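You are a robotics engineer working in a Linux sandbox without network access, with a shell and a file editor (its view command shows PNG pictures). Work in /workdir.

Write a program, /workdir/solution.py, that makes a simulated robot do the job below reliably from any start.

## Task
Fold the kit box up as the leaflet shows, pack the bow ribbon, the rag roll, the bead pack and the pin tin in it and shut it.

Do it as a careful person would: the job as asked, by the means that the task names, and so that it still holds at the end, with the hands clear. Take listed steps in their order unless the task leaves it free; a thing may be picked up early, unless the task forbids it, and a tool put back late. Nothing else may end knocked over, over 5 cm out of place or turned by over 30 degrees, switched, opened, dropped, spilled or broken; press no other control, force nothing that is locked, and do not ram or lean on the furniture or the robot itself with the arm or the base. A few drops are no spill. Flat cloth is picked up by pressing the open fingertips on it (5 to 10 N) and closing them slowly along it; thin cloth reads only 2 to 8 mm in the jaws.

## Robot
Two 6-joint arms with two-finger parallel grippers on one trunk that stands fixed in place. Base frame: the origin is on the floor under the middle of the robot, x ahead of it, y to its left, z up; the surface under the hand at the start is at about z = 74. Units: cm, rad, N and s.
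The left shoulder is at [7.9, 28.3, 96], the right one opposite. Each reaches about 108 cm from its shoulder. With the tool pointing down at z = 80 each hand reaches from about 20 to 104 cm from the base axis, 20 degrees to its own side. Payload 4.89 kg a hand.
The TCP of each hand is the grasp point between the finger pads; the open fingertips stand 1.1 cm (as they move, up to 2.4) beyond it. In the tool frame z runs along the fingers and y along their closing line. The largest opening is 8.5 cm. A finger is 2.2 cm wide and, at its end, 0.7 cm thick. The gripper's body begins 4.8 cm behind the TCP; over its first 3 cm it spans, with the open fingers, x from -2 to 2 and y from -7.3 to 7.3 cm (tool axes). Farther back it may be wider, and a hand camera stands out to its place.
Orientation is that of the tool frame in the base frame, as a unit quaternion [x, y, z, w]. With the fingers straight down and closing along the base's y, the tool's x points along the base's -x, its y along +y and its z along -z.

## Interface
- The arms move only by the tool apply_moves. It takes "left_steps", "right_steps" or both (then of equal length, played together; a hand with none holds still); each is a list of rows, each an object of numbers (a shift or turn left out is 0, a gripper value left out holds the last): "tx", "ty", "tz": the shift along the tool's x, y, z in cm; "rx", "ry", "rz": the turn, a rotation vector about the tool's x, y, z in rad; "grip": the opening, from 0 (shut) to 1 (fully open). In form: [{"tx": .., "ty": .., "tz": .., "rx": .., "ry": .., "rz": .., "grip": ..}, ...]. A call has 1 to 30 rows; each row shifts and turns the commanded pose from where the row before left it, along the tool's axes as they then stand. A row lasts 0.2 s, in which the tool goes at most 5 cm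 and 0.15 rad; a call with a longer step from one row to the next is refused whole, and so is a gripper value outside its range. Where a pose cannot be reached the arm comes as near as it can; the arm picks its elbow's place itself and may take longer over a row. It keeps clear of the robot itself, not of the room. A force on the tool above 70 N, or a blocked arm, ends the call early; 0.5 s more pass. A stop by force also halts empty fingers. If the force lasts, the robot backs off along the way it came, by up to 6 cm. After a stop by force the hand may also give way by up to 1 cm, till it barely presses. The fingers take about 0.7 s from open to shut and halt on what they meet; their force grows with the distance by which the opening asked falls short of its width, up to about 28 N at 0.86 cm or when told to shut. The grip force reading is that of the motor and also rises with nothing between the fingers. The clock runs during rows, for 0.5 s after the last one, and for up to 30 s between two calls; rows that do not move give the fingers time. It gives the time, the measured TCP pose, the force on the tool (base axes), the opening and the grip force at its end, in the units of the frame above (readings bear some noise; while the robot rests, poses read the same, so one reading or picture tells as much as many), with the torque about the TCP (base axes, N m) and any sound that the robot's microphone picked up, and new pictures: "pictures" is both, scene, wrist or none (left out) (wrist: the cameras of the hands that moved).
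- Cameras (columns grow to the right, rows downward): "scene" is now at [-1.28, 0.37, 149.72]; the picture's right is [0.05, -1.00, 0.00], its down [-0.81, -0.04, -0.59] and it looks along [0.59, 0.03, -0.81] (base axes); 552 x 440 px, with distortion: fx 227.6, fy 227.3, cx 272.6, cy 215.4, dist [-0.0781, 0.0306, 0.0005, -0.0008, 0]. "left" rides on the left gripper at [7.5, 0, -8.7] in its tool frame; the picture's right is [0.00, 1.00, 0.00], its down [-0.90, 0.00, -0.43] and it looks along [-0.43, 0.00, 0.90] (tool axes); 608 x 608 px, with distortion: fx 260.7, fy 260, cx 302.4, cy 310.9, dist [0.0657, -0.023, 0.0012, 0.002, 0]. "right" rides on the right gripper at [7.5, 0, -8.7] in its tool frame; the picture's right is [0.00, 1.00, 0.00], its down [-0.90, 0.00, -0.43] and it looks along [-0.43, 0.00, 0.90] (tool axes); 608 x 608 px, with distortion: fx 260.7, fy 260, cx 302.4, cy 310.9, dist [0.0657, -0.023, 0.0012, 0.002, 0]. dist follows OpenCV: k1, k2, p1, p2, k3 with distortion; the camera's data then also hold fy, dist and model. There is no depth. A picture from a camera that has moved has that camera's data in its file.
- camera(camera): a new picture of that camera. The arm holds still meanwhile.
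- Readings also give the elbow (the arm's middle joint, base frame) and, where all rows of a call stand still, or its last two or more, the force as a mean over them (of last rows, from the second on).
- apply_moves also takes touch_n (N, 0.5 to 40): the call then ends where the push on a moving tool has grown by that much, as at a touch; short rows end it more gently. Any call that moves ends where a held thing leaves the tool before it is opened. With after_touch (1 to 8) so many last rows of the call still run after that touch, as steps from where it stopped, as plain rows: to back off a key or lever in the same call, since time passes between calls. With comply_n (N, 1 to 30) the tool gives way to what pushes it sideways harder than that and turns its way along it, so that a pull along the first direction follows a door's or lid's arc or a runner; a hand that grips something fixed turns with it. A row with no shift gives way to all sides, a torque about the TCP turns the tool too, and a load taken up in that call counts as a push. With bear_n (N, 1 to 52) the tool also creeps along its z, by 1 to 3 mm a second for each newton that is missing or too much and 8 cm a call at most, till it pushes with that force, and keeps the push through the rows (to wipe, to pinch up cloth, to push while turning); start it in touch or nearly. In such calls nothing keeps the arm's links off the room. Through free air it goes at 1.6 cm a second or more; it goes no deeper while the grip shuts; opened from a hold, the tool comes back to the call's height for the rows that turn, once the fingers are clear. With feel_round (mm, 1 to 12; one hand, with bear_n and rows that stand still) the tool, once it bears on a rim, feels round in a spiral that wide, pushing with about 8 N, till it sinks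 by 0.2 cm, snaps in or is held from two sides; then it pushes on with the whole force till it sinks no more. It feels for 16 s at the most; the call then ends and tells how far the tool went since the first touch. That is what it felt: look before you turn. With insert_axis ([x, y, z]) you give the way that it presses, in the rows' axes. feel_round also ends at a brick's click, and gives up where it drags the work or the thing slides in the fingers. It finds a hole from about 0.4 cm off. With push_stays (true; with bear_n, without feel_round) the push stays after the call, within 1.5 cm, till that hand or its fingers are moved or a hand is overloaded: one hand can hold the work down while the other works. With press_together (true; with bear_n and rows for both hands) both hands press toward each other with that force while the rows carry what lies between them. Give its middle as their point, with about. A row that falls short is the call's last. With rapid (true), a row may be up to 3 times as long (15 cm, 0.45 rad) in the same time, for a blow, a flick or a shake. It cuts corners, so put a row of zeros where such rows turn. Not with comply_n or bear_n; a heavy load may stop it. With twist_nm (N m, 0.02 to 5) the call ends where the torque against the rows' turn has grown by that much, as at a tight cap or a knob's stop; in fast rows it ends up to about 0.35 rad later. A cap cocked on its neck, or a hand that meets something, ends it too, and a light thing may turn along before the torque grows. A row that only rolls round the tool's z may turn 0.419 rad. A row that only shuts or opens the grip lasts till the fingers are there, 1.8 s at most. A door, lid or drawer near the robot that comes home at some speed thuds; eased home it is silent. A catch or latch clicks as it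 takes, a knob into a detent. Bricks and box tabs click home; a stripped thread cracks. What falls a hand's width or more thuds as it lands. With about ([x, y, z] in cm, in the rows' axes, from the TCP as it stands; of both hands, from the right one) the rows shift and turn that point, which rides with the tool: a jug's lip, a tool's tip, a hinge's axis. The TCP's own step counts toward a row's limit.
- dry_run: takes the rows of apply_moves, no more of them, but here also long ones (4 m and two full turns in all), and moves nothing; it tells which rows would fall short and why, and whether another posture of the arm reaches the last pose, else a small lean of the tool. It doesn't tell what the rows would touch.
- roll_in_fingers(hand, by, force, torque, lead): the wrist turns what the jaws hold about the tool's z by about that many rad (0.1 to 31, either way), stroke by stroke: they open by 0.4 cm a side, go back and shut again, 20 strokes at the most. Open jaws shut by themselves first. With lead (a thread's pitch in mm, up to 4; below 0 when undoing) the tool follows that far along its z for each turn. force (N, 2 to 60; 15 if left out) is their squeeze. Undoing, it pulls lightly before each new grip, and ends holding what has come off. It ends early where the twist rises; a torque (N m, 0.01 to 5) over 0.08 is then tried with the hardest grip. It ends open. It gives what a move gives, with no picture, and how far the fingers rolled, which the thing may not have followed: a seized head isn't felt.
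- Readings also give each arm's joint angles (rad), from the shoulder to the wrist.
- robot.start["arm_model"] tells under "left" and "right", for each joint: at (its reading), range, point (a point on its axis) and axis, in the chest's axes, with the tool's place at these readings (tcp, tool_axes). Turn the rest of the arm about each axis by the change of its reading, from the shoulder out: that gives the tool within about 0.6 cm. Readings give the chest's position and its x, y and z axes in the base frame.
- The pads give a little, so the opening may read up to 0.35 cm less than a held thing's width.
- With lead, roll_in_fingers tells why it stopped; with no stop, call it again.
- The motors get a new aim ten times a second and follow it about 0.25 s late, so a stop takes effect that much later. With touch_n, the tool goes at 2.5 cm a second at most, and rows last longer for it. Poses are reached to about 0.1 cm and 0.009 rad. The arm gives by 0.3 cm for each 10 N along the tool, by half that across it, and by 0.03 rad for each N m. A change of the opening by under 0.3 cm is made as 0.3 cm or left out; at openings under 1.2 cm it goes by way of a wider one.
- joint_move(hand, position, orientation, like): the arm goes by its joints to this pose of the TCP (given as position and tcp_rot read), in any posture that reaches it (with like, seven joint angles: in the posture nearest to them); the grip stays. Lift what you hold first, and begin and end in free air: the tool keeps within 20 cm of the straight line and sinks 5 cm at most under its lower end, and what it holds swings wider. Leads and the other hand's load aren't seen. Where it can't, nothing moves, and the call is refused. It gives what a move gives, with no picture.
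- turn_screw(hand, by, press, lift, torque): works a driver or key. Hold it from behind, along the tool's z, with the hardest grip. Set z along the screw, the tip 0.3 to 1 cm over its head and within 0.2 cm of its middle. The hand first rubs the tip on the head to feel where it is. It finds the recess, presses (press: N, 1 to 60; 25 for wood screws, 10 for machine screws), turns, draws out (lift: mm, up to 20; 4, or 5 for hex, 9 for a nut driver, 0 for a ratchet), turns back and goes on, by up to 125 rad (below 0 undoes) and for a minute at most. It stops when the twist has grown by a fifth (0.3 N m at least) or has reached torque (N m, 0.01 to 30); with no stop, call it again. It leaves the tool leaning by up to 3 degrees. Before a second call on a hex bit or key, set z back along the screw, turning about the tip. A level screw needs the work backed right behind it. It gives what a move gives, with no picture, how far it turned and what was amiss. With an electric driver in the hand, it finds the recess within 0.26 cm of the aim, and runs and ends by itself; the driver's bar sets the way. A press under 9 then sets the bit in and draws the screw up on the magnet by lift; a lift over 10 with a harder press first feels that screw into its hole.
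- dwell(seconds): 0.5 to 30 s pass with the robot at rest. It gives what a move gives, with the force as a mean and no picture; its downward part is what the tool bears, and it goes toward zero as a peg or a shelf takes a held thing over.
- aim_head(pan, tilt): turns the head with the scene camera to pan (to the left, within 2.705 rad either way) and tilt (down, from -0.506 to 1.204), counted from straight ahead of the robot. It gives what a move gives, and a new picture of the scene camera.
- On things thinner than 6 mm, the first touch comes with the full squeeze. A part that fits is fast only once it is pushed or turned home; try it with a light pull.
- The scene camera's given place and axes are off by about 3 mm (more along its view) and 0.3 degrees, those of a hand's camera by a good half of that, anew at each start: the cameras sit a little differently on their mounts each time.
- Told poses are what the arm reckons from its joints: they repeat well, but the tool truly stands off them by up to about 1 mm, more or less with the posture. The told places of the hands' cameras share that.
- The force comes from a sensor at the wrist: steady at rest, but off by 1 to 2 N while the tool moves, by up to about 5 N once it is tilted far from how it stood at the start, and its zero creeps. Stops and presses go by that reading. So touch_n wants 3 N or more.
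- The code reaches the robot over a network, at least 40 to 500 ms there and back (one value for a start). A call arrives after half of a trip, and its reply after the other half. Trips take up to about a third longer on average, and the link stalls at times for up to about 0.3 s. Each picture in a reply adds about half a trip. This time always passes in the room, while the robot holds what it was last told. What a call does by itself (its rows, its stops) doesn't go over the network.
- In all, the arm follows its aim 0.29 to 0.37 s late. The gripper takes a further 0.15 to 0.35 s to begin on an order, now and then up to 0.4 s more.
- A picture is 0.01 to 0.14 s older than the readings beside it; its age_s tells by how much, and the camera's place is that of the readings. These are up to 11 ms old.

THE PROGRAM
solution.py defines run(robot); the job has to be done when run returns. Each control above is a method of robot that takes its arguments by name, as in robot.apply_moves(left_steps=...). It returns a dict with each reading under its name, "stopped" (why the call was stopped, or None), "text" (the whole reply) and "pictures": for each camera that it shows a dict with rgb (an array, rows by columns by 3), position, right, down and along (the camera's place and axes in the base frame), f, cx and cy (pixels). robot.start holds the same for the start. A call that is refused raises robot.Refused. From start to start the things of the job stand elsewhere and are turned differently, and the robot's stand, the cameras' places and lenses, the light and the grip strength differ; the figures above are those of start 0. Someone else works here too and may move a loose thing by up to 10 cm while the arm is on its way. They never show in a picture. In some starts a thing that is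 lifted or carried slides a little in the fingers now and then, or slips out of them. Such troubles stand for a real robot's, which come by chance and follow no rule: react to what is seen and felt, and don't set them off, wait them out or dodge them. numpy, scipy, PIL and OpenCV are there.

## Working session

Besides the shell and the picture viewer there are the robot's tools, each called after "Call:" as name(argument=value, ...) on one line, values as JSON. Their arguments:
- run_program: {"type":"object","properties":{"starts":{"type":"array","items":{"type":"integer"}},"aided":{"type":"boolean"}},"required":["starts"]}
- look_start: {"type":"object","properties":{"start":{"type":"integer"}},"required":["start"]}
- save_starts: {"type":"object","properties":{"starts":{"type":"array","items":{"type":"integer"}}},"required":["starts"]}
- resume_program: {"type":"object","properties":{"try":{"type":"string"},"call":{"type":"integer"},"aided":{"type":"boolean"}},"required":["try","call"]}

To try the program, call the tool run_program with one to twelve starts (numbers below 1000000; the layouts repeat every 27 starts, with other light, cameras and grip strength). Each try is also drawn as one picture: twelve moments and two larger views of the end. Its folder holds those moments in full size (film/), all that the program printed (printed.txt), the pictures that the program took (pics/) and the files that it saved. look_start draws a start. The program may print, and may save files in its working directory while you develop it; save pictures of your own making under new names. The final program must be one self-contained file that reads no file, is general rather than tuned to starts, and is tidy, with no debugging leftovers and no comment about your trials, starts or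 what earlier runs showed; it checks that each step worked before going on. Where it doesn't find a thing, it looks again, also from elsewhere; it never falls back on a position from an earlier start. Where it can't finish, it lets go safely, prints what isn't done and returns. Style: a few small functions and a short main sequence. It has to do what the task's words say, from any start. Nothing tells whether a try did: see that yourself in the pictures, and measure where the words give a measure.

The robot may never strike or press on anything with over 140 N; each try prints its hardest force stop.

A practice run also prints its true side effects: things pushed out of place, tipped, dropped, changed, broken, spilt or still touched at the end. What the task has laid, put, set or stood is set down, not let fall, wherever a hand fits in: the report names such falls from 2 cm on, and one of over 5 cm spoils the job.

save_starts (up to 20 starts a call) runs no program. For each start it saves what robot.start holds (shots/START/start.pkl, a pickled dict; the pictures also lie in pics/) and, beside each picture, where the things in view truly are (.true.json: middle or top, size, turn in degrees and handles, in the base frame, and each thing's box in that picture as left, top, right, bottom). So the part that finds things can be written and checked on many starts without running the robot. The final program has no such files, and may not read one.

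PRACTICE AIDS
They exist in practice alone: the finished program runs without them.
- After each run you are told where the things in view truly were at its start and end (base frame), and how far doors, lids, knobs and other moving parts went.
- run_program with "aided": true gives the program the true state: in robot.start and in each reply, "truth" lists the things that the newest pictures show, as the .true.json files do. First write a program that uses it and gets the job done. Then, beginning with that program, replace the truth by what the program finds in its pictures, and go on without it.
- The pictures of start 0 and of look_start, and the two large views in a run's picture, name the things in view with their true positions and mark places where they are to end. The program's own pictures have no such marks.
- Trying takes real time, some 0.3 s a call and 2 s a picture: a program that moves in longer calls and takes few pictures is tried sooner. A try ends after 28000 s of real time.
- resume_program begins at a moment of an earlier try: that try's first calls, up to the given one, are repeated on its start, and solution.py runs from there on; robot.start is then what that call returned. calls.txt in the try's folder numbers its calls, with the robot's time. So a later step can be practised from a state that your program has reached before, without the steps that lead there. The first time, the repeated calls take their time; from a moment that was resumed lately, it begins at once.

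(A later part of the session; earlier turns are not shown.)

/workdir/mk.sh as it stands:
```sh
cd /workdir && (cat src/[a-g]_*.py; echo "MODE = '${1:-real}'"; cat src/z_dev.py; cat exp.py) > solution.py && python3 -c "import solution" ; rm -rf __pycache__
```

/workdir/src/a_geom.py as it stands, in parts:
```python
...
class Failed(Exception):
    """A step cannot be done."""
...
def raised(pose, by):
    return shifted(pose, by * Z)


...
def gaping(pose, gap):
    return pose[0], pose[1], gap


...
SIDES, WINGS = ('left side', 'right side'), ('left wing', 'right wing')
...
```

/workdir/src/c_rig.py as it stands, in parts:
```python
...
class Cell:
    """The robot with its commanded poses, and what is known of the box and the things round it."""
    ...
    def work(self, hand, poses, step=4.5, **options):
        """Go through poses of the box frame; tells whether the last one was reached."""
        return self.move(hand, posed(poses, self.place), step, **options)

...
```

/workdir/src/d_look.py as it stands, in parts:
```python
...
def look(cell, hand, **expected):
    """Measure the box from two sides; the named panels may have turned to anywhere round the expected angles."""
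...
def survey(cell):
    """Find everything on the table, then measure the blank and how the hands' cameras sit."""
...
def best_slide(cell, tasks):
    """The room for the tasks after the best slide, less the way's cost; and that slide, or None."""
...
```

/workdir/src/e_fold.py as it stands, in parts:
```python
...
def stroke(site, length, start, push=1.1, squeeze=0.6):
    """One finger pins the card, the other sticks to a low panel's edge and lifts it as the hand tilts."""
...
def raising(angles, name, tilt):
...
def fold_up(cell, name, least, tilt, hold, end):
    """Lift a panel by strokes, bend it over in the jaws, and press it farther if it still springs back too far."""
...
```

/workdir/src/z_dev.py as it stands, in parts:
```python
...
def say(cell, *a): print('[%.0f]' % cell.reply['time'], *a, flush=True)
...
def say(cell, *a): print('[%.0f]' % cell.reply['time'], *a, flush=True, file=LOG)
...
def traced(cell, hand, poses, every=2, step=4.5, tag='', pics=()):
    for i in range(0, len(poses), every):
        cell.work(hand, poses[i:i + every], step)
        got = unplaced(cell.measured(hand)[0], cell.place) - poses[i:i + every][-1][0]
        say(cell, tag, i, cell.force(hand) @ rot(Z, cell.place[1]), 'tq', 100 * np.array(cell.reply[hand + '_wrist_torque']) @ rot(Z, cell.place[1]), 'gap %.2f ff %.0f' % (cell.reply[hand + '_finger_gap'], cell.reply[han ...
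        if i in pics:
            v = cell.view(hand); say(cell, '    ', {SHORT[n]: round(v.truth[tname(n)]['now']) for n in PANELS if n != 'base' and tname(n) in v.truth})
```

```bash
cd /workdir && cat src/d_look.py src/f_pack.py src/g_main.py src/z_dev.py
```

```text
# ---------------------------------------------------------------- looking

def sight(target, way, slant, roll, far):
    """A pose from which the hand's camera sees a point clear of the fingers."""
    R = rot(Z, way) @ rot(Y, slant) @ upright(heading(roll)) @ rot(Y, 8.5)
    eye = target + far * (sin(slant) * heading(way) + cos(slant) * Z)
    return eye - R @ [7.5, 0, -8.7 - tip_length(8.5)], R, 8.5


def view_from(cell, hand, target, way, far=30, slants=(30, 15)):
    """A picture of a point of the box frame, taken as nearly from that way as an arm allows."""
    now, jobs = cell.aim[hand][1][:, 0] @ rot(Z, cell.place[1]), []
    for turn, slant, roll in itertools.product((0, 30, -30, 60, -60, 90, -90, 180), slants, range(0, 360, 45)):
        pose = sight(np.array(target, float), way + turn, slant, roll, far)
        jobs.append(Option(abs(turn) / 60 + abs(slant - slants[0]) / 20 + norm(pose[1][:, 0] - now) / 3, [pose]))
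    for hands in ((hand,), tuple(SIDE)):
        choice = cell.choose(Task(cell.angles, jobs, hands=hands, resting=None), cell.place)
        if choice.room > 1:
            break
    cell.bring(choice)
    return cell.view(choice.hand)


def look(cell, hand, **expected):
    """Measure the box from two sides; the named panels may have turned to anywhere round the expected angles."""
    cell.angles.update(expected)
    name = ['base', *expected][-1]
    target = on_panel(name, cell.angles, PANELS[name].outline.mean(0))
    way, slants = np.degrees(np.arctan2(PANELS[name].way[1], PANELS[name].way[0])), (30, 15)
    if 'lid' in expected:
        target, way, slants = on_panel('lid', cell.angles, 22 * Y), 0, (45, 30)
    views = []
    for attempt in range(3):
        for turn in (0, 180):
            views.append(view_from(cell, hand, target if attempt == 0 else 5 * Y, way + turn + 60 * attempt, 30 + 4 * attempt, slants))
        if measure(cell, views, expected):
            return
    raise Failed('the box is not to be seen as it should be')


def note_things(cell, views):
    """Find the blank, the board, the leaflet and the table; tells whether all were clearly seen."""
    score, cell.place, cell.board, leaflet, cell.table = find_things(views)
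    cell.avoid(board=placed(sheet(BOARD + 0.9 * Z), cell.board), leaflet=leaflet_points(leaflet),
               goods=placed(sheet(rectangle(-3, 3, -15.5, 15.5, 3.4)), cell.board))
    return score > 0.7


def survey(cell):
    """Find everything on the table, then measure the blank and how the hands' cameras sit."""
    views, (pan, _) = [cell.shown(camera) for camera in cell.mounts], cell.reply['head pan, tilt']
    for hand in SIDE:
        cell.move(hand, [raised(cell.aim[hand], max(0, TABLE + 31 - cell.aim[hand][0][2]))])
    for swing, turn in ((55, 0), (25, -0.4), (0, 0.4)):
        for hand in SIDE:
            cell.travel(hand, parking(hand, swing))
        cell.reply = cell.robot.aim_head(pan=pan + turn, tilt=0.85)
        views += [cell.view(camera) for camera in (cell.mounts if turn else ['scene'])]
        if note_things(cell, views):
            break
    else:
        raise Failed('the blank, the goods board or the leaflet is not to be seen')
    near = [view_from(cell, hand, (0, y, 0), way, 34, (20, 35, 50)) for hand in SIDE for y, way in ((-4, 0), (-10, 270), (14, 180))]
    note_things(cell, views + near)
    if not measure(cell, near, {}):
        look(cell, 'right')


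# ---------------------------------------------------------------- making room

def sliding(angles, shift, turn):
    """Slide the box by a standing side wall; without a turn, open fingertips on its base will do."""
    walls, grips, jobs = [name for name in SIDES if angles[name] > 70], [], []
    for name, y, camera, lean in itertools.product(walls, (0, 4, -4), (1, -1), (0, 25, -25, 45, -45)):
        _, crease, way, _ = PANELS[name]
        grip = crease + 3 * way + y * Y, rot(Z, lean) @ np.column_stack([camera * Y, np.cross(-way, camera * Y), -way]), 0.0
        grips.append((abs(lean) / 100, carried([grip], *folded(name, angles))[0], shift))
    for a, b in itertools.product(range(0, 360, 90), range(0, 360, 30)) if turn == 0 else ():
        grips.append((1, (0.3 * Z + 2.5 * heading(a), upright(heading(b)), 8.0), shift + 0.6 * unit(shift)))
    for cost, grip, by in grips:
        path, gap = [posed([grip], (t * by, t * turn))[0] for t in np.linspace(0, 1, 12)], max(grip[2], 3)
        jobs.append(Option(cost, [raised(gaping(grip, gap), 7), grip, path[-1], raised(gaping(path[-1], gap), 7)], path))
    tips = [(np.eye(3), 0 * Z)] * 2 + [(rot(Z, turn), shift)] * 2
    return Task(angles, jobs, touched=('base', *walls), resting=None, tips=tips)


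def slide(cell, step):
    """Shift and turn the box by a step in its own frame."""
    choice = cell.choose(sliding(cell.angles, step * [1, 1, 0], step[2]), cell.place)
    cell.bring(choice)
    hand, (_, (_, grip, end, clear), path) = choice.hand, choice.job
    if unmoved(cell, hand, 0.4):
        if grip[2] == 0:
            cell.work(hand, [gaping(grip, 3)] + [grip] * 6 + path + [end] + [gaping(end, 3)] * 5, step=1.2)
        else:
            cell.work(hand, [raised(grip, 1.5), grip], step=2)
            cell.work(hand, [grip] * 5 + path, step=1.2, bear_n=14)
        cell.work(hand, [clear], step=2)
        cell.place = stepped(cell.place, step)
    look(cell, hand)


def stepped(place, step):
    return placed(step * [1, 1, 0], place), place[1] + step[2]


def way_free(cell, card, step):
    """Whether the box can slide by a step, on the table and clear of all else."""
    places = [stepped(cell.place, t * step) for t in np.linspace(1, 0, 8)]
    if depth_inside(cell.table, placed(PANELS['base'].outline, places[0])).min() < 1:
        return False
    gaps = [cell.fixtures.query(placed(card, place), distance_upper_bound=3)[0].min() for place in places]
    return gaps[0] > 1.5 and min(gaps) > min(gaps[-1], 1.5) - 0.3


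def best_slide(cell, tasks):
    """The room for the tasks after the best slide, less the way's cost; and that slide, or None."""
    turns = range(-48, 49, 6) if max(cell.angles[name] for name in SIDES) > 70 else [0]
    steps = np.array(list(itertools.product(range(-24, 25, 2), range(-24, 25, 2), turns)), float)
    costs = norm(steps * [1, 1, 0.3]) / 15
    keep = (costs > 0) & ((costs < 0.7) | (np.sum(steps / [2, 2, 6], 1) % 3 == 0))
    card, best = card_points(cell.angles)[::3], (min(cell.choose(task, cell.place).room for task in tasks) + 0.3, None)
    for cost, step in sorted(zip(costs[keep], steps[keep]), key=lambda item: item[0]):
        score = 1.5 - cost
        if score < best[0]:
            break
        if way_free(cell, card, step):
            for task in tasks:
                score = min(score, cell.choose(task, stepped(cell.place, step)).room - cost) if score > best[0] else score
            if score > best[0] and cell.choose(sliding(cell.angles, step * [1, 1, 0], step[2]), cell.place).room > 0.2:
                best = score, step
    return best


def make_room(cell, *tasks):
    """Slide the box to where all the tasks have room."""
    for _ in range(4):
        if min(cell.choose(task, cell.place).room for task in tasks) > 0.3:
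            return
        step = best_slide(cell, tasks)[1]
        if step is None:
            return
        slide(cell, step)


def approach(cell, task):
    """Bring the hands to a task, and see that the box is still in its place."""
    for least in (0.5, 0.4, 0.3, 0.2):
        make_room(cell, task)
        choice = cell.choose(task, cell.place)
        cell.bring(choice)
        if unmoved(cell, choice.hand, least):
            return choice
        look(cell, choice.hand)
    raise Failed('the box does not stay in its place')


# ---------------------------------------------------------------- packing

SLOTS = [np.array([x, y, 0.3]) for y in (3, -3.5) for x in (3.6, -3.6)]
SPARE_SLOTS = [np.array([x, y, 0.3]) for y in (4.8, 0, -3.8) for x in (5, 0, -5)]


def packed(cell, name):
    """Whether a good was seen in the box, clear of where the flap and the wings go in."""
    if name not in cell.goods:
        return False
    outline = unplaced(placed(good_outline(name), cell.goods[name]), cell.place)
    return depth_inside(rectangle(-9.1, 9.1, -7.3, 8.9), outline).min() > 0


def avoid_goods(cell, but=None):
    cell.avoid(goods=np.concatenate([NOTHING] + [good_points(name, place) for name, place in cell.goods.items() if name != but]))


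def note_goods(cell, view, near):
    """Note the goods that a picture shows round a point, on the board, in the box or on the table."""
    for name, (score, (point, yaw)) in find_goods(view, near, cell.table).items():
        if score > (0.55 if name == 'rag roll' else 0.65):
            boxed = depth_inside(PANELS['base'].outline, unplaced(point, cell.place)) > 0
            under = 0.3 if boxed else 0.9 if depth_inside(BOARD, unplaced(point, cell.board)) > -4 else 0
            cell.goods[name] = point + under * Z, yaw
    avoid_goods(cell)


def seek(cell, hand, names, *first):
    """Look for goods from above: at the given points, the board, the box and all round them."""
    middle = (cell.board[0] + cell.place[0]) / 2
    around = [middle + far * heading(way) for far in (20, 40) for way in range(0, 360, 60)]
    for spot in [*first, cell.board[0], cell.place[0], middle] + [spot for spot in around if depth_inside(cell.table, spot) > 0]:
        if all(name in cell.goods for name in names):
            return
        try:
            note_goods(cell, view_from(cell, hand, unplaced(spot, cell.place) * [1, 1, 0] + 3 * Z, 0, 32, (8, 25, 40)), spot)
        except Failed:
            continue
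    lost = [name for name in names if name not in cell.goods]
    if lost:
        raise Failed(f'the {lost[0]} is not to be seen')


def grasps(cell, name, place, turns, play):
    """Options for the jaws round a good at a place of the box frame, clear of the other goods."""
    others = [unplaced(placed(good_outline(other), at), cell.place) for other, at in cell.goods.items() if other != name]
    for turn, lean in itertools.product(turns, (0, 20, -20, 35, -35)):
        width, R = GOODS[name][1 - turn // 90 % 2], upright(heading(place[1] + turn)) @ rot(Y, lean)
        pose = place[0] + (1.6 + abs(sin(lean))) * Z + 1.2 * R[:, 2], R, width + play
        jaws = placed(sheet(rectangle(-1.4, 1.4, -pose[2] / 2 - 0.9, pose[2] / 2 + 0.9)), (pose[0], place[1] + turn))
        if all(depth_inside(outline, jaws).max() < 0 for outline in others):
            yield Option(abs(lean) / 40, [raised(pose, 7.8), pose], (lean, width))


def takes(cell, name):
    point, yaw = cell.goods[name]
    turns = range(0, 360, 90 if name == 'bead pack' else 30)
    return list(grasps(cell, name, (unplaced(point, cell.place), yaw - cell.place[1]), turns, 2))


def puts(cell, name):
    """Options at the good's own slot in the box, or at any other that is free."""
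    own, others = SLOTS[list(GOODS).index(name)], [unplaced(at[0], cell.place) for other, at in cell.goods.items() if other != name]
    slots = [(0, own)] + [(1, slot) for slot in SLOTS if slot is not own] + [(1.5, slot) for slot in SPARE_SLOTS]
    return [option._replace(cost=option.cost + cost) for cost, slot in slots if all(norm((slot - at)[:2]) > 6 for at in others)
            for option in grasps(cell, name, (slot, 90 * (GOODS[name][0] == GOODS[name][1])), (0, 90, 180, 270), 0.9)]


def putting(cell, name):
    """The task of setting a good into the box, for the hands and grasps that can also take it."""
    card, options = standing(card_points(cell.angles)), takes(cell, name)
    able = {hand: {rated.option.data for rated in cell.ranked(hand, options, cell.place, card, ()) if rated.room > 0.3} for hand in SIDE}
    hands = [hand for hand in SIDE if len(able[hand]) >= max(map(len, able.values())) / 2]
    common = set.intersection(*(able[hand] for hand in hands)) or able[hands[0]]
    return Task(cell.angles, [put for put in puts(cell, name) if put.data in common and put.cost < 1], hands=hands)


def carrying(cell, name):
    pairs = itertools.product(takes(cell, name), puts(cell, name))
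    jobs = [Option(take.cost + put.cost, take.poses + put.poses, take.data[1]) for take, put in pairs if take.data == put.data]
    return Task(cell.angles, sorted(jobs, key=lambda job: job.cost)[:1500])


def transfer(cell, hand, take, path, put, width):
    """Grip a good, carry it along a path, and lower it till it touches, wherever that path has ended."""
    def holding():
        return abs(cell.reply[hand + '_finger_gap'] - width) < 0.6
    cell.move(hand, [gaping(take, width - 1.5)] * 6)
    if holding():
        cell.move(hand, [gaping(pose, width - 1.5) for pose in path + [raised(put, 2.5)] * 2], step=2.5, holding=True)
    if holding():
        cell.move(hand, [raised(cell.aim[hand], put[0][2] - 0.2 - cell.aim[hand][0][2])], touch_n=5, holding=True)


def carry(cell, name):
    """Set a good into the box, if a last look shows it where it was; gives the hand and where the good should now be."""
    avoid_goods(cell, but=name)
    choice = cell.choose(carrying(cell, name), cell.place)
    cell.bring(choice)
    hand, (_, poses, width), (point, yaw) = choice.hand, choice.job, cell.goods.pop(name)
    over, take, above, put = posed(poses, cell.place)
    path = cell.route(hand, above, load=2.5)
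    note_goods(cell, cell.view(hand), point)
    now, turn = cell.goods.get(name, (NOTHING[0], 0))
    if path and norm(now - point) < 1.3 and abs(sin(turn - yaw)) < 0.15:
        del cell.goods[name]
        take = shifted(take, now - point)
        if cell.move(hand, [shifted(over, now - point), take], touch_n=8):
            transfer(cell, hand, take, [over] + path, put, width)
        free = gaping(cell.aim[hand], width + 0.9)
        cell.move(hand, [free] * 5 + [raised(free, max(0, TABLE + 9 - free[0][2]))], step=2.5)
        point = free[0]
        note_goods(cell, cell.view(hand), point)
    return hand, point


def pack(cell):
    """Carry the goods into the box, till one look shows all of them there."""
    hand, spots = 'left', ()
    for _ in range(3):
        cell.goods.clear()
        seek(cell, hand, GOODS, *spots)
        loose = [name for name in GOODS if not packed(cell, name)]
        if not loose:
            cell.goods.clear()
            return avoid_goods(cell)
        make_room(cell, *(putting(cell, name) for name in loose))
        for name in [name for name in loose for _ in range(5)]:
            if not packed(cell, name):
                hand, spot = carry(cell, name)
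                seek(cell, hand, [name], spot)
        look(cell, hand)
        spots = cell.place[0],
    raise Failed('the goods do not stay in the box')


# ---------------------------------------------------------------- the job

def stand_clear(cell):
    """Open both hands and take them away."""
    for hand in SIDE:
        tip, R, gap = cell.aim[hand]
        if tip[2] < TABLE + 20:
            free = tip, R, min(gap + 2, 8.5)
            cell.move(hand, [free] * 4 + [backed(free, 8)], step=2)
    for hand in SIDE:
        path = cell.route(hand, parking(hand, 25))
        if path:
            cell.move(hand, path)


def run(robot):
    cell = Cell(robot)
    steps = [('find the kit', survey, ()), ('raise the sides', raise_sides, ())]
    steps += [(f'turn the {name} in', fold_ear, (name,)) for name in EARS]
    steps += [('raise the front wall', tip_over, ('front', 35)), ('lock the front wall', roll_in, ())]
    steps += [(f'raise the {name}', fold_up, (name, 88, 146, 0.5, 168)) for name in WINGS]
    steps += [('bend the flap', fold_up, ('flap', 58, 132, 0.5, 0)), ('raise the back wall', tip_over, ('back', 28)),
              ('pack the goods', pack, ()), ('raise the lid', raise_lid, ()), ('shut the lid', shut_lid, ())]
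    for k, (_, step, details) in enumerate(steps):
        try:
            step(cell, *details)
        except (Failed, robot.Refused) as reason:
            print(f'Stopped because {reason}. Not done:', ', '.join(name for name, _, _ in steps[k:]))
            break
    stand_clear(cell)


# ---------------------------------------------------------------- DEV
import pickle, sys, time
np.set_printoptions(precision=1, suppress=True, linewidth=200)
TRUE, RECORD, VERBOSE = {}, [], ('shut_lid',)
TNAME = {'front': 'front wall', 'top': 'wall top', 'inner': 'inner wall', 'back': 'back wall', 'flap': 'lid flap', 'left wing': 'left lid wing', 'right wing': 'right lid wing'}
PIVOT = {'base': (0, 0), 'front': (0, -9.16), 'top': (0, -14.46), 'inner': (0, -15.14), 'back': (0, 9.16), 'lid': (0, 14.45), 'flap': (0, 31.75), 'left side': (-10.15, 0), 'right side': (10.15, 0), 'left wing': (-9.7, 23.1), 'right wing': (9.7, 23.1),
 'left front ear': (-12.88, -8.82), 'right front ear': (12.88, -8.82), 'left back ear': (-12.88, 8.82), 'right back ear': (12.88, 8.82)}
SHORT = {n: ''.join(w[0] for w in n.split()) if ' ' in n else n[:2] for n in PANELS}
def tname(n): return 'kit box' if n == 'base' else 'kit box ' + TNAME.get(n, n)
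_shown = Cell.shown
def shown(self, camera):
    v = _shown(self, camera); tr = self.reply.get('truth') or []
    if isinstance(tr, dict): tr = tr.get('things', [])
    v.truth = {t['name']: t for t in tr}; TRUE.update(v.truth); v.time = self.reply['time']
    return v
Cell.shown = shown
def true_state(cell, views):
    new = {}
    for v in views: new.update(v.truth)
    angles = dict(cell.angles); known = {n: new[tname(n)]['now'] for n in PANELS if n != 'base' and tname(n) in new}
    angles.update(known); P, Q = [], []
    for n, (parent, crease, way, _) in PANELS.items():
        t = new.get(tname(n))
        if t: P.append(on_panel(parent or 'base', angles, np.array([*PIVOT[n], 0.15]))[:2]); Q.append(t.get('pivot', t['centre'])[:2])
    if len(P) < 3: return None, angles, known
    P, Q = np.array(P), np.array(Q); p, q = P - P.mean(0), Q - Q.mean(0)
    yaw = np.degrees(np.arctan2((p[:, 0] * q[:, 1] - p[:, 1] * q[:, 0]).sum(), (p * q).sum()))
    yaw = cell.place[1] + (yaw - cell.place[1] + 180) % 360 - 180
    return (np.r_[Q.mean(0) - rot(Z, yaw)[:2, :2] @ P.mean(0), TABLE], yaw), angles, known
def record(kind, cell, views, **more):
    RECORD.append(dict(kind=kind, place=cell.place, angles=dict(cell.angles), mounts=dict(cell.mounts), board=cell.board, leaflet=cell.things.get("leaflet"), table=cell.table, time=cell.reply['time'],
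        views=[(v.name, {k: x for k, x in v.lens.items() if k != 'rgb'}, v.arms, v.truth) for v in views], **more))
    pickle.dump(RECORD, open('record.pkl', 'wb'))
def say(cell, *a): print('[%.0f]' % cell.reply['time'], *a, flush=True)
_move = Cell.move
def move(self, hand, poses, step=4.5, holding=False, **options):
    done = _move(self, hand, poses, step, holding, **options)
    extra = [l for l in self.reply['text'].split('\n') if l and not l.startswith(('time', 'left_', 'right_', 'chest', 'head', 'left joints', 'right joints')) and not l.startswith('stops so far')]
    if 'touch_n' not in options: extra = [l for l in extra if 'changed by as much' not in l]
    f = sys._getframe(1); f = f.f_back if f.f_code.co_name in ('work', 'move') else f
    if extra and ('bear_n' not in options or not done): say(self, '   !', hand, f.f_code.co_name, f.f_lineno, ' | '.join(extra)[:200], self.force(hand) @ rot(Z, self.place[1]))
    elif norm(self.force(hand)) > 45 or f.f_code.co_name in VERBOSE: say(self, '   ! force', hand, f.f_code.co_name, f.f_lineno, self.force(hand) @ rot(Z, self.place[1]), 'gap %.1f' % self.reply[hand + '_finger_gap'])
    return done
Cell.move = move
_approach = approach
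def approach(cell, task):
    c = _approach(cell, task); say(cell, sys._getframe(1).f_code.co_name, c.hand, 'room %.1f cost %.1f' % (c.room, c.job.cost)); return c
_slide = slide
def slide(cell, step):
    say(cell, 'slide', step); goal = stepped(cell.place, step); _slide(cell, step)
    say(cell, '   short by', (goal[0] - cell.place[0])[:2], '%.0f' % (goal[1] - cell.place[1]))
def changes(a, b): return ' '.join('%s=%.0f' % (SHORT[n], b[n]) for n in PANELS if abs(a[n] - b[n]) > 2)
_measure, _fit, _unmoved, _note_goods, _transfer, SCORES = measure, fit, unmoved, note_goods, transfer, []
def fit(*a):
    out = _fit(*a); SCORES.append(out[0]); return out
def measure(cell, views, expected):
    before, old = cell.place, {**cell.angles, **{n: -99 for n in expected}}; SCORES.clear()
    place, angles, known = true_state(cell, views)
    record('measure', cell, views, expected=expected, true=(place, known), trust=cell.trust)
    ok = _measure(cell, views, expected); err = ''
    if place:
        d = np.r_[unplaced(cell.place[0], place)[:2], cell.place[1] - place[1]]
        err = ' '.join('%s:%.0f/%.0f' % (SHORT[n], cell.angles[n], a) for n, a in known.items() if abs(cell.angles[n] - a) > 3.5) + (' OFF %s' % d if norm(d * [1, 1, 0.4]) > 0.3 else '')
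    say(cell, '      ', changes(old, cell.angles) if ok else 'NO FIT', 'moved %.1f %.1f %.1f' % (*unplaced(cell.place[0], before)[:2], cell.place[1] - before[1]), 's', *['%.2f' % s for s in SCORES], '|| ' + err if err else '')
    return ok
def unmoved(cell, hand, least=0.5):
    ok = _unmoved(cell, hand, least); views = [cell.shown(hand)]; place, angles, known = true_state(cell, views)
    record('glance', cell, views, true=(place, known))
    if not ok: say(cell, '   glance says moved', place and (place[0] - cell.place[0])[:2])
    return ok
def note_goods(cell, view, near):
    old = dict(cell.goods); _note_goods(cell, view, near); record('goods', cell, [view], near=near, goods=dict(cell.goods)); out = []
    for n, p in cell.goods.items():
        t = view.truth.get(n)
        if old.get(n) is not p: out.append(n.split()[-1][:3] + ('*' if packed(cell, n) else '') + (' err %s' % (p[0] - t['centre'])[:2] if t and norm((p[0] - t['centre'])[:2]) > 0.6 else '') + (' jump %.1f' % norm(old[n][0] - p[0]) if n in old and norm(old[n][0] - p[0]) > 1.3 else ''))
    say(cell, '   goods', sys._getframe(1).f_code.co_name, ', '.join(out))
def transfer(cell, hand, take, path, put, width):
    _transfer(cell, hand, take, path, put, width); say(cell, 'transfer', hand, width, 'gap %.1f' % cell.reply[hand + '_finger_gap'], 'high %.1f' % (cell.aim[hand][0] - put[0])[2], cell.force(hand))
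_stand_clear = stand_clear
def stand_clear(cell):
    import traceback
    say(cell, 'END', changes(dict.fromkeys(PANELS, 0), cell.angles), 'cpu %.0f' % time.process_time()); _stand_clear(cell)
import builtins, os
LOG = open('log.txt', 'w') if os.path.basename(sys.argv[0]) != '-c' and not os.path.exists('src') else sys.stdout
def say(cell, *a): print('[%.0f]' % cell.reply['time'], *a, flush=True, file=LOG)
def restore(robot, run):
    cell = Cell(robot); past = [r for r in pickle.load(open(f'/workdir/runs/{run}/record.pkl', 'rb')) if r['time'] <= robot.start['time'] + 0.5]
    last = [r for r in past if r['kind'] == 'measure'][-1]
    cell.place, cell.angles, cell.board, cell.mounts = last['true'][0] or last['place'], {**last['angles'], **last['true'][1]}, last['board'], last['mounts']; cell.trust = last.get('trust', cell.trust)
    for r in past:
        for v in r['views']: TRUE.update(v[3])
    leaf = TRUE.get('box leaflet')
    cell.avoid(board=placed(sheet(BOARD + 0.9 * Z), cell.board), goods=placed(sheet(rectangle(-3, 3, -15.5, 15.5, 3.4)), cell.board))
    if 'leaflet' in last: cell.avoid(leaflet=last['leaflet']); cell.table = last['table']
    return cell
def traced(cell, hand, poses, every=2, step=4.5, tag='', pics=()):
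    for i in range(0, len(poses), every):
        cell.work(hand, poses[i:i + every], step)
        got = unplaced(cell.measured(hand)[0], cell.place) - poses[i:i + every][-1][0]
        say(cell, tag, i, cell.force(hand) @ rot(Z, cell.place[1]), 'tq', 100 * np.array(cell.reply[hand + '_wrist_torque']) @ rot(Z, cell.place[1]), 'gap %.2f ff %.0f' % (cell.reply[hand + '_finger_gap'], cell.reply[hand + '_finger_force']), 'off mm', 10 * got)
        if i in pics:
            v = cell.view(hand); say(cell, '    ', {SHORT[n]: round(v.truth[tname(n)]['now']) for n in PANELS if n != 'base' and tname(n) in v.truth})
```

```bash
cd /workdir && for s in 34 46 48 49; do echo "== $s"; head -30 runs/084_start$s/log.txt | cut -c1-200; done
```

```text
== 34
[60]         moved 0.3 -0.6 -0.5 s 0.78 
[67] fold_up right room 1.9 cost 1.6
[89]        ls=3 moved -0.6 0.1 -0.6 s 0.80 
[93] fold_up right room 1.9 cost 1.6
[118]        ls=9 moved 0.0 0.1 0.1 s 0.79 
[122] fold_up right room 1.9 cost 1.6
[144]        ls=12 moved 0.7 0.2 1.2 s 0.78 
[148] fold_up right room 1.9 cost 1.6
[170]        ls=15 moved 0.8 0.2 1.4 s 0.78 
[174] fold_up right room 1.9 cost 1.6
[198]        ls=18 moved 0.8 0.2 1.1 s 0.77 
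[202] fold_up right room 1.6 cost 1.1
[223]        ls=20 moved 0.0 0.1 -0.4 s 0.76 
[228] fold_up right room 1.5 cost 1.1
[286]        ls=86 lfe=-11 lbe=-11 moved -0.1 0.1 0.2 s 0.77 
[286] slide [-4.  0. -6.]
[314]         moved -0.0 0.0 0.2 s 0.75 
[314]    short by [-0.  0.] -0
[322] fold_up right room 1.9 cost 1.1
[346]        rs=4 moved -0.2 0.0 -0.1 s 0.79 
[351] fold_up right room 2.0 cost 1.1
[377]        rs=10 moved -0.6 0.2 -0.4 s 0.79 
[382] fold_up right room 2.4 cost 1.1
[408]        rs=13 moved -1.0 0.3 -1.1 s 0.78 
[412] fold_up right room 2.4 cost 1.1
[437]        rs=16 moved -1.2 0.3 -1.3 s 0.77 
[442] fold_up right room 2.4 cost 1.1
[466]        rs=20 rfe=-1 moved -1.3 0.4 -1.2 s 0.79 
[476] fold_up right room 2.2 cost 0.8
[537]        rs=87 rfe=-9 rbe=-10 moved -0.1 -0.0 0.1 s 0.76 
== 46
[60]         moved 1.1 -0.0 -0.9 s 0.75 
[69] fold_up right room 1.2 cost 0.0
[89]        ls=1 moved -1.0 -0.0 -0.4 s 0.75 
[94] fold_up right room 0.8 cost 0.3
[113]        ls=2 moved -0.9 -0.1 -0.6 s 0.75 
[117] fold_up right room 0.4 cost 0.3
[137]        ls=3 moved -1.0 -0.0 -0.7 s 0.75 
[137] slide [ 4. -2.  0.]
[163]         moved -0.3 0.2 1.4 s 0.72 
[163]    short by [-0.4 -0. ] -1
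[172] fold_up right room 2.2 cost 1.1
[190]        ls=9 moved 0.1 0.1 -0.1 s 0.74 
[194] fold_up right room 2.2 cost 1.1
[212]        ls=15 lbe=-1 moved 0.2 0.1 0.3 s 0.74 
[216] fold_up right room 2.4 cost 1.1
[241]        ls=18 moved 0.4 0.0 0.5 s 0.73 
[252] fold_up right room 2.4 cost 1.1
[272]        ls=23 lfe=-1 moved 0.3 0.1 0.3 s 0.73 
[278] fold_up right room 1.7 cost 0.3
[338]        ls=87 lfe=-12 lbe=-11 moved 0.1 0.1 0.4 s 0.67 
[338] slide [-4.  0. 12.]
[376]         moved -0.0 -0.0 -0.1 s 0.74 
[376]    short by [-0. -0.] 0
[387] fold_up right room 1.9 cost 1.9
[406]        rs=10 moved -0.4 -0.1 -0.2 s 0.77 
[409] fold_up right room 1.6 cost 1.9
[428]        rs=15 moved -0.4 -0.0 -0.2 s 0.76 
[432] fold_up right room 1.1 cost 1.9
[450]        rs=18 moved -0.5 -0.0 -0.2 s 0.76 
[454] fold_up right room 0.6 cost 1.9
== 48
[68]         moved -0.5 -0.3 -0.8 s 0.79 
[74] fold_up right room 2.4 cost 0.0
[97]        rs=9 moved -0.1 -0.0 -0.1 s 0.77 
[101] fold_up right room 2.4 cost 0.0
[123]        rs=15 moved -0.1 -0.0 -0.1 s 0.76 
[128] fold_up right room 2.4 cost 0.0
[150]        rs=19 moved -0.1 -0.0 -0.2 s 0.75 
[155] fold_up right room 2.4 cost 0.0
[215]        rs=85 rfe=-7 rbe=-7 moved -0.1 -0.0 0.2 s 0.74 
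[219] fold_up right room 0.9 cost 0.0
[241]        ls=-1 moved -1.0 -0.1 -0.3 s 0.81 
[245] fold_up right room 0.9 cost 0.0
[266]        ls=3 lfe=4 lbe=3 moved 0.0 0.0 0.0 s 0.78 || ls:3/9 lfe:4/0
[270] fold_up right room 0.9 cost 0.0
[292]        ls=15 lfe=1 moved 0.1 -0.0 0.1 s 0.79 
[296] fold_up right room 0.9 cost 0.0
[317]        ls=19 moved 0.2 0.1 0.2 s 0.78 
[321] fold_up right room 0.9 cost 0.0
[380]        ls=86 lfe=-8 lbe=-8 moved 0.1 0.0 -0.0 s 0.77 
[380] slide [ -4.  -4. -30.]
[425]         moved 0.2 0.1 0.3 s 0.71 
[425]    short by [0.2 0.1] -0
[450] fold_ear right room 1.5 cost 1.0
[499]        lfe=94 moved 0.2 -0.1 0.1 s 0.74 
[515] fold_ear right room 1.6 cost 0.0
[570]        rfe=93 moved 0.1 -0.0 -0.2 s 0.69 
[585] fold_ear right room 2.5 cost 0.0
[634]        lbe=90 moved 0.2 -0.4 -1.0 s 0.75 
[648] fold_ear right room 2.5 cost 0.0
[698]        rbe=92 moved 0.1 -0.2 -0.5 s 0.72 
== 49
[60]         moved 0.1 -0.4 -1.2 s 0.74 
[60] slide [2. 0. 0.]
[90]         moved 0.2 -0.2 0.9 s 0.78 
[90]    short by [ 0.2 -0.2] -1
[108] fold_up left room 0.2 cost 1.9
[128]        rs=-0 moved 0.9 -0.2 0.3 s 0.77 
[128] END  cpu 9
[132]    ! left stand_clear 1511 left hand out of reach, approached as far as the arm can: row 8 (row 8: joint 3 at its end (1 is at the shoulder); short by 1.0 cm and 0.0 rad) [ 1.9 -1.1 -0.2]
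```

```bash
cd /workdir && cat runs/084_start45/log.txt | cut -c1-170; ls runs | tail -30; cat mont.py
```

```text
[68]         moved -0.3 0.1 -2.3 s 0.77 
[76] fold_up right room 2.4 cost 0.8
[99]        rs=9 moved -0.1 0.1 -0.0 s 0.73 
[108] fold_up right room 2.1 cost 0.3
[131]        rs=9 rfe=3 moved 0.0 -0.0 0.0 s 0.71 || rs:9/13
[140] fold_up right room 2.0 cost 0.3
[163]        rs=17 moved -0.3 -0.0 -0.1 s 0.71 
[172] fold_up right room 2.2 cost 0.3
[196]        rs=15 rfe=4 moved -0.0 0.1 -0.1 s 0.70 || rs:15/21 rfe:4/0
[205] fold_up right room 2.3 cost 0.3
[228]        rs=15 rbe=7 moved -0.8 -0.0 -0.1 s 0.68 || rs:15/23 rfe:4/0 rbe:7/0
[237] fold_up right room 2.4 cost 0.3
[259]        rs=23 rfe=0 rbe=4 moved -0.8 -0.0 -0.4 s 0.70 || rbe:4/0
[268] fold_up right room 2.0 cost 0.3
[328]        rs=87 rfe=-13 rbe=-13 moved 0.1 -0.0 0.0 s 0.71 
[334] fold_up right room 0.4 cost 0.3
[353]        ls=10 moved 0.2 0.1 0.2 s 0.70 
[357] fold_up right room 0.5 cost 0.3
[376]        ls=16 moved 0.3 0.0 0.1 s 0.69 
[380] fold_up right room 0.6 cost 0.3
[399]        ls=20 moved 0.4 -0.0 0.1 s 0.70 
[402] fold_up right room 0.7 cost 0.3
[461]        ls=87 lfe=-11 lbe=-11 moved 0.3 0.1 0.4 s 0.70 
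[475] fold_ear right room 0.4 cost 1.0
[529]        lfe=93 moved 0.2 -0.0 -0.6 s 0.67 
[529] slide [-6. -2. -6.]
[554]         moved 0.1 -0.0 0.1 s 0.67 
[554]    short by [ 0.1 -0.1] -0
[576] fold_ear right room 1.8 cost 1.0
[631]        rfe=92 moved 0.0 -0.0 0.0 s 0.67 
[647] fold_ear right room 1.3 cost 0.0
[688]        lbe=92 moved 0.1 0.0 -0.2 s 0.72 
[694] fold_ear right room 2.5 cost 0.0
[747]        rbe=91 moved 0.2 0.1 -0.3 s 0.70 
[756] tip_over right room 2.5 cost 0.0
[810]        fr=50 moved 0.2 -0.4 0.2 s 0.66 
[819] roll_in right room 2.5 cost 0.0
[874]    ! right roll_in 1250 heard: click, click [-0.1 -0.  -0.3]
[883]        fr=89 to=93 in=94 moved -0.1 -0.2 -0.2 s 0.63 || in:94/88 rs:86/89
[890] fold_up right room 1.8 cost 0.0
[908]        lw=12 moved 0.2 0.1 -0.0 s 0.66 
[911] fold_up right room 2.0 cost 0.0
[929]        lw=22 moved 0.1 -0.0 -0.4 s 0.66 
[933] fold_up right room 2.2 cost 0.0
[957]        lw=76 moved 0.2 0.0 -0.0 s 0.69 
[961] fold_up right room 2.3 cost 0.0
[981]        lw=93 moved 0.4 -0.2 -1.8 s 0.66 
[990] fold_up right room 2.5 cost 0.0
[1009]        rw=12 moved -0.0 -0.1 0.2 s 0.75 
[1015] fold_up right room 2.5 cost 0.0
[1035]        rw=19 moved -0.1 -0.0 0.3 s 0.75 
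[1041] fold_up right room 2.5 cost 0.0
[1061]        rw=25 moved -0.1 0.0 0.3 s 0.74 
[1067] fold_up right room 2.5 cost 0.0
[1093]        rw=76 moved 0.2 -0.1 0.4 s 0.73 
[1099] fold_up right room 2.5 cost 0.0
[1121]        rw=92 moved -0.4 -0.3 3.0 s 0.73 
[1130] fold_up right room 2.5 cost 0.0
[1150]        fl=11 moved 0.1 -0.1 -0.1 s 0.66 
[1153] fold_up right room 2.5 cost 0.0
[1172]        fl=22 moved -0.0 -0.2 -0.0 s 0.66 
[1175] fold_up right room 2.5 cost 0.0
[1194]        fl=28 moved 0.0 -0.5 -0.0 s 0.65 
[1196] fold_up right room 2.5 cost 0.0
[1221]        fl=68 moved 0.0 -0.3 0.1 s 0.67 
[1232] tip_over right room 2.5 cost 0.0
[1282]        ba=31 rw=90 moved 0.2 0.0 -0.0 s 0.64 
[1296]    goods seek rib, rol, pac, tin
[1316]    goods carry rib
[1332] transfer right 5.4 gap 5.4 high -0.2 [-0.5  0.2 -0.1]
[1335]    goods carry rib*
[1341]    goods carry pac, rol
[1359]    ! right transfer 1458 stopped in row 1 (right hand): the force on the tool changed by as much as was asked; the commanded pose now lies on the row's line, as fa
[1359] transfer right 5.2 gap 5.2 high 0.4 [ 0.2 -0.2 -0.2]
[1362]    goods carry rib*, rol*
[1368]    goods carry tin, pac
[1384]    ! right transfer 1458 stopped in row 1 (right hand): the force on the tool changed by as much as was asked; the commanded pose now lies on the row's line, as fa
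[1384] transfer right 4.4 gap 4.3 high 0.1 [ 0.4 -0.4  0.2]
[1386]    goods carry rib*, pac*
[1393]    goods carry tin
[1409]    ! right transfer 1458 stopped in row 1 (right hand): the force on the tool changed by as much as was asked; the commanded pose now lies on the row's line, as fa
[1409] transfer right 5.0 gap 5.0 high 0.0 [-0.3 -0.5 -0.8]
[1411]    goods carry rol*, pac*, tin*
[1423]         moved 0.0 0.1 0.1 s 0.72 
[1427]    goods seek rib*, rol*, pac*, tin*
[1437] raise_lid right room 2.5 cost 0.4
[1456]        ba=38 li=19 moved -0.3 0.1 -1.1 s 0.72 
[1456] slide [10. -8. 12.]
[1493]         moved 0.1 0.1 0.3 s 0.73 
[1493]    short by [0.1 0.1] -0
[1509] shut_lid left room 1.5 cost 0.0
[1516]    ! force right shut_lid 1343 [-0.9 -0.2  1.5] gap 7.0
[1516]         moved 0.0 -0.6 0.5 s 0.57 
[1520]    ! force left shut_lid 1346 [ 0.4 -1.3  0.8] gap 5.3
[1522]    ! force right shut_lid 1347 [-0.3  1.  -0.3] gap 7.0
[1525]    ! force left shut_lid 1348 [-0.2 -2.7  1.5] gap 4.4
[1533]    ! force left shut_lid 1349 [ 0.4 -1.7  1.1] gap 5.4
[1534]    ! force left shut_lid 1351 [ 0.4 -1.5  0.5] gap 5.4
[1536]    ! force right shut_lid 1352 [-0.1 -0.2 -0.5] gap 7.0
[1568]    ! force left shut_lid 1355 [ 0.5 -0.8 -0.7] gap 5.4
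[1570]    ! force left shut_lid 1356 [ 0.3 -1.2 -0.6] gap 5.4
[1602]        ba=90 li=89 fl=73 moved 0.1 -0.1 0.3 s 0.86 || fl:73/87
[1602] END fr=90 to=90 in=90 ba=90 li=89 fl=73 ls=90 lw=92 lfe=90 lbe=91 rs=90 rw=92 rfe=90 rbe=90 cpu 63
079_start1
079_start14
080_start1
080_start14
081_start27
081_start29
081_start30
081_start31
081_start32
081_start33
081_start34
081_start36
081_start38
081_start43
081_start45
081_start46
082_start30
083_start34
084_start30
084_start31
084_start33
084_start34
084_start36
084_start43
084_start45
084_start46
084_start47
084_start48
084_start49
084_start52
import sys,glob,cv2,numpy as np
d=glob.glob(f"runs/{sys.argv[1]}*")[0]; size=int(sys.argv[2]); ims=[]
for n in sys.argv[3:]:
    f=glob.glob(f'{d}/pics/{n}*.png')[0]; im=cv2.imread(f); im=cv2.resize(im,(size,size*im.shape[0]//im.shape[1]),interpolation=cv2.INTER_AREA)
    im=np.pad(im,((0,size-im.shape[0]),(0,0),(0,0))); cv2.putText(im,n,(5,20),0,0.6,(0,255,255),2); ims.append(im)
c=min(len(ims),max(1,1250//size))
while len(ims)%c: ims.append(0*ims[0])
cv2.imwrite('m1.png',np.vstack([np.hstack(ims[i:i+c]) for i in range(0,len(ims),c)]))
```

```bash
cd /workdir && cat > exp.py <<'EOF'
def lift_edge(cell, hand, site, length, start):
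    first, *poses = stroke(site, length, start)
    cell.work(hand, [raised(first, z) for z in (3, 1.2)], step=2)
    say(cell, 'site', site[0], site[1], site[2].ravel(), 'tip', cell.aim[hand][0])
    traced(cell, hand, [raised(first, z) for z in (0.5, 0.2, -0.1, -0.4, -0.7, -0.9, -1.1)], 1, 2, 'down')
    traced(cell, hand, poses[:7], 7, tag='shut', pics=(0,))
    traced(cell, hand, poses[7:], 2, tag='tilt', pics=(0, 4, 8, 20))
    cell.work(hand, [gaping(raised(poses[-1], 1.1), 8.5)] * 4 + [raised(first, 7)])
    look(cell, hand, **{NAME[0]: 9})
    raise Failed('done')
NAME = ['left side']
def run(robot):
    cell = Cell(robot); survey(cell)
    name = sorted(SIDES, key=lambda side: -best_slide(cell, [raising(cell.angles, side, 149)])[0])[0]; NAME[0] = name
    try: fold_up(cell, name, 82, 149, 30, 160)
    except Failed as e: print(e)
EOF
sh mk.sh real
```

```text
(no output)
```

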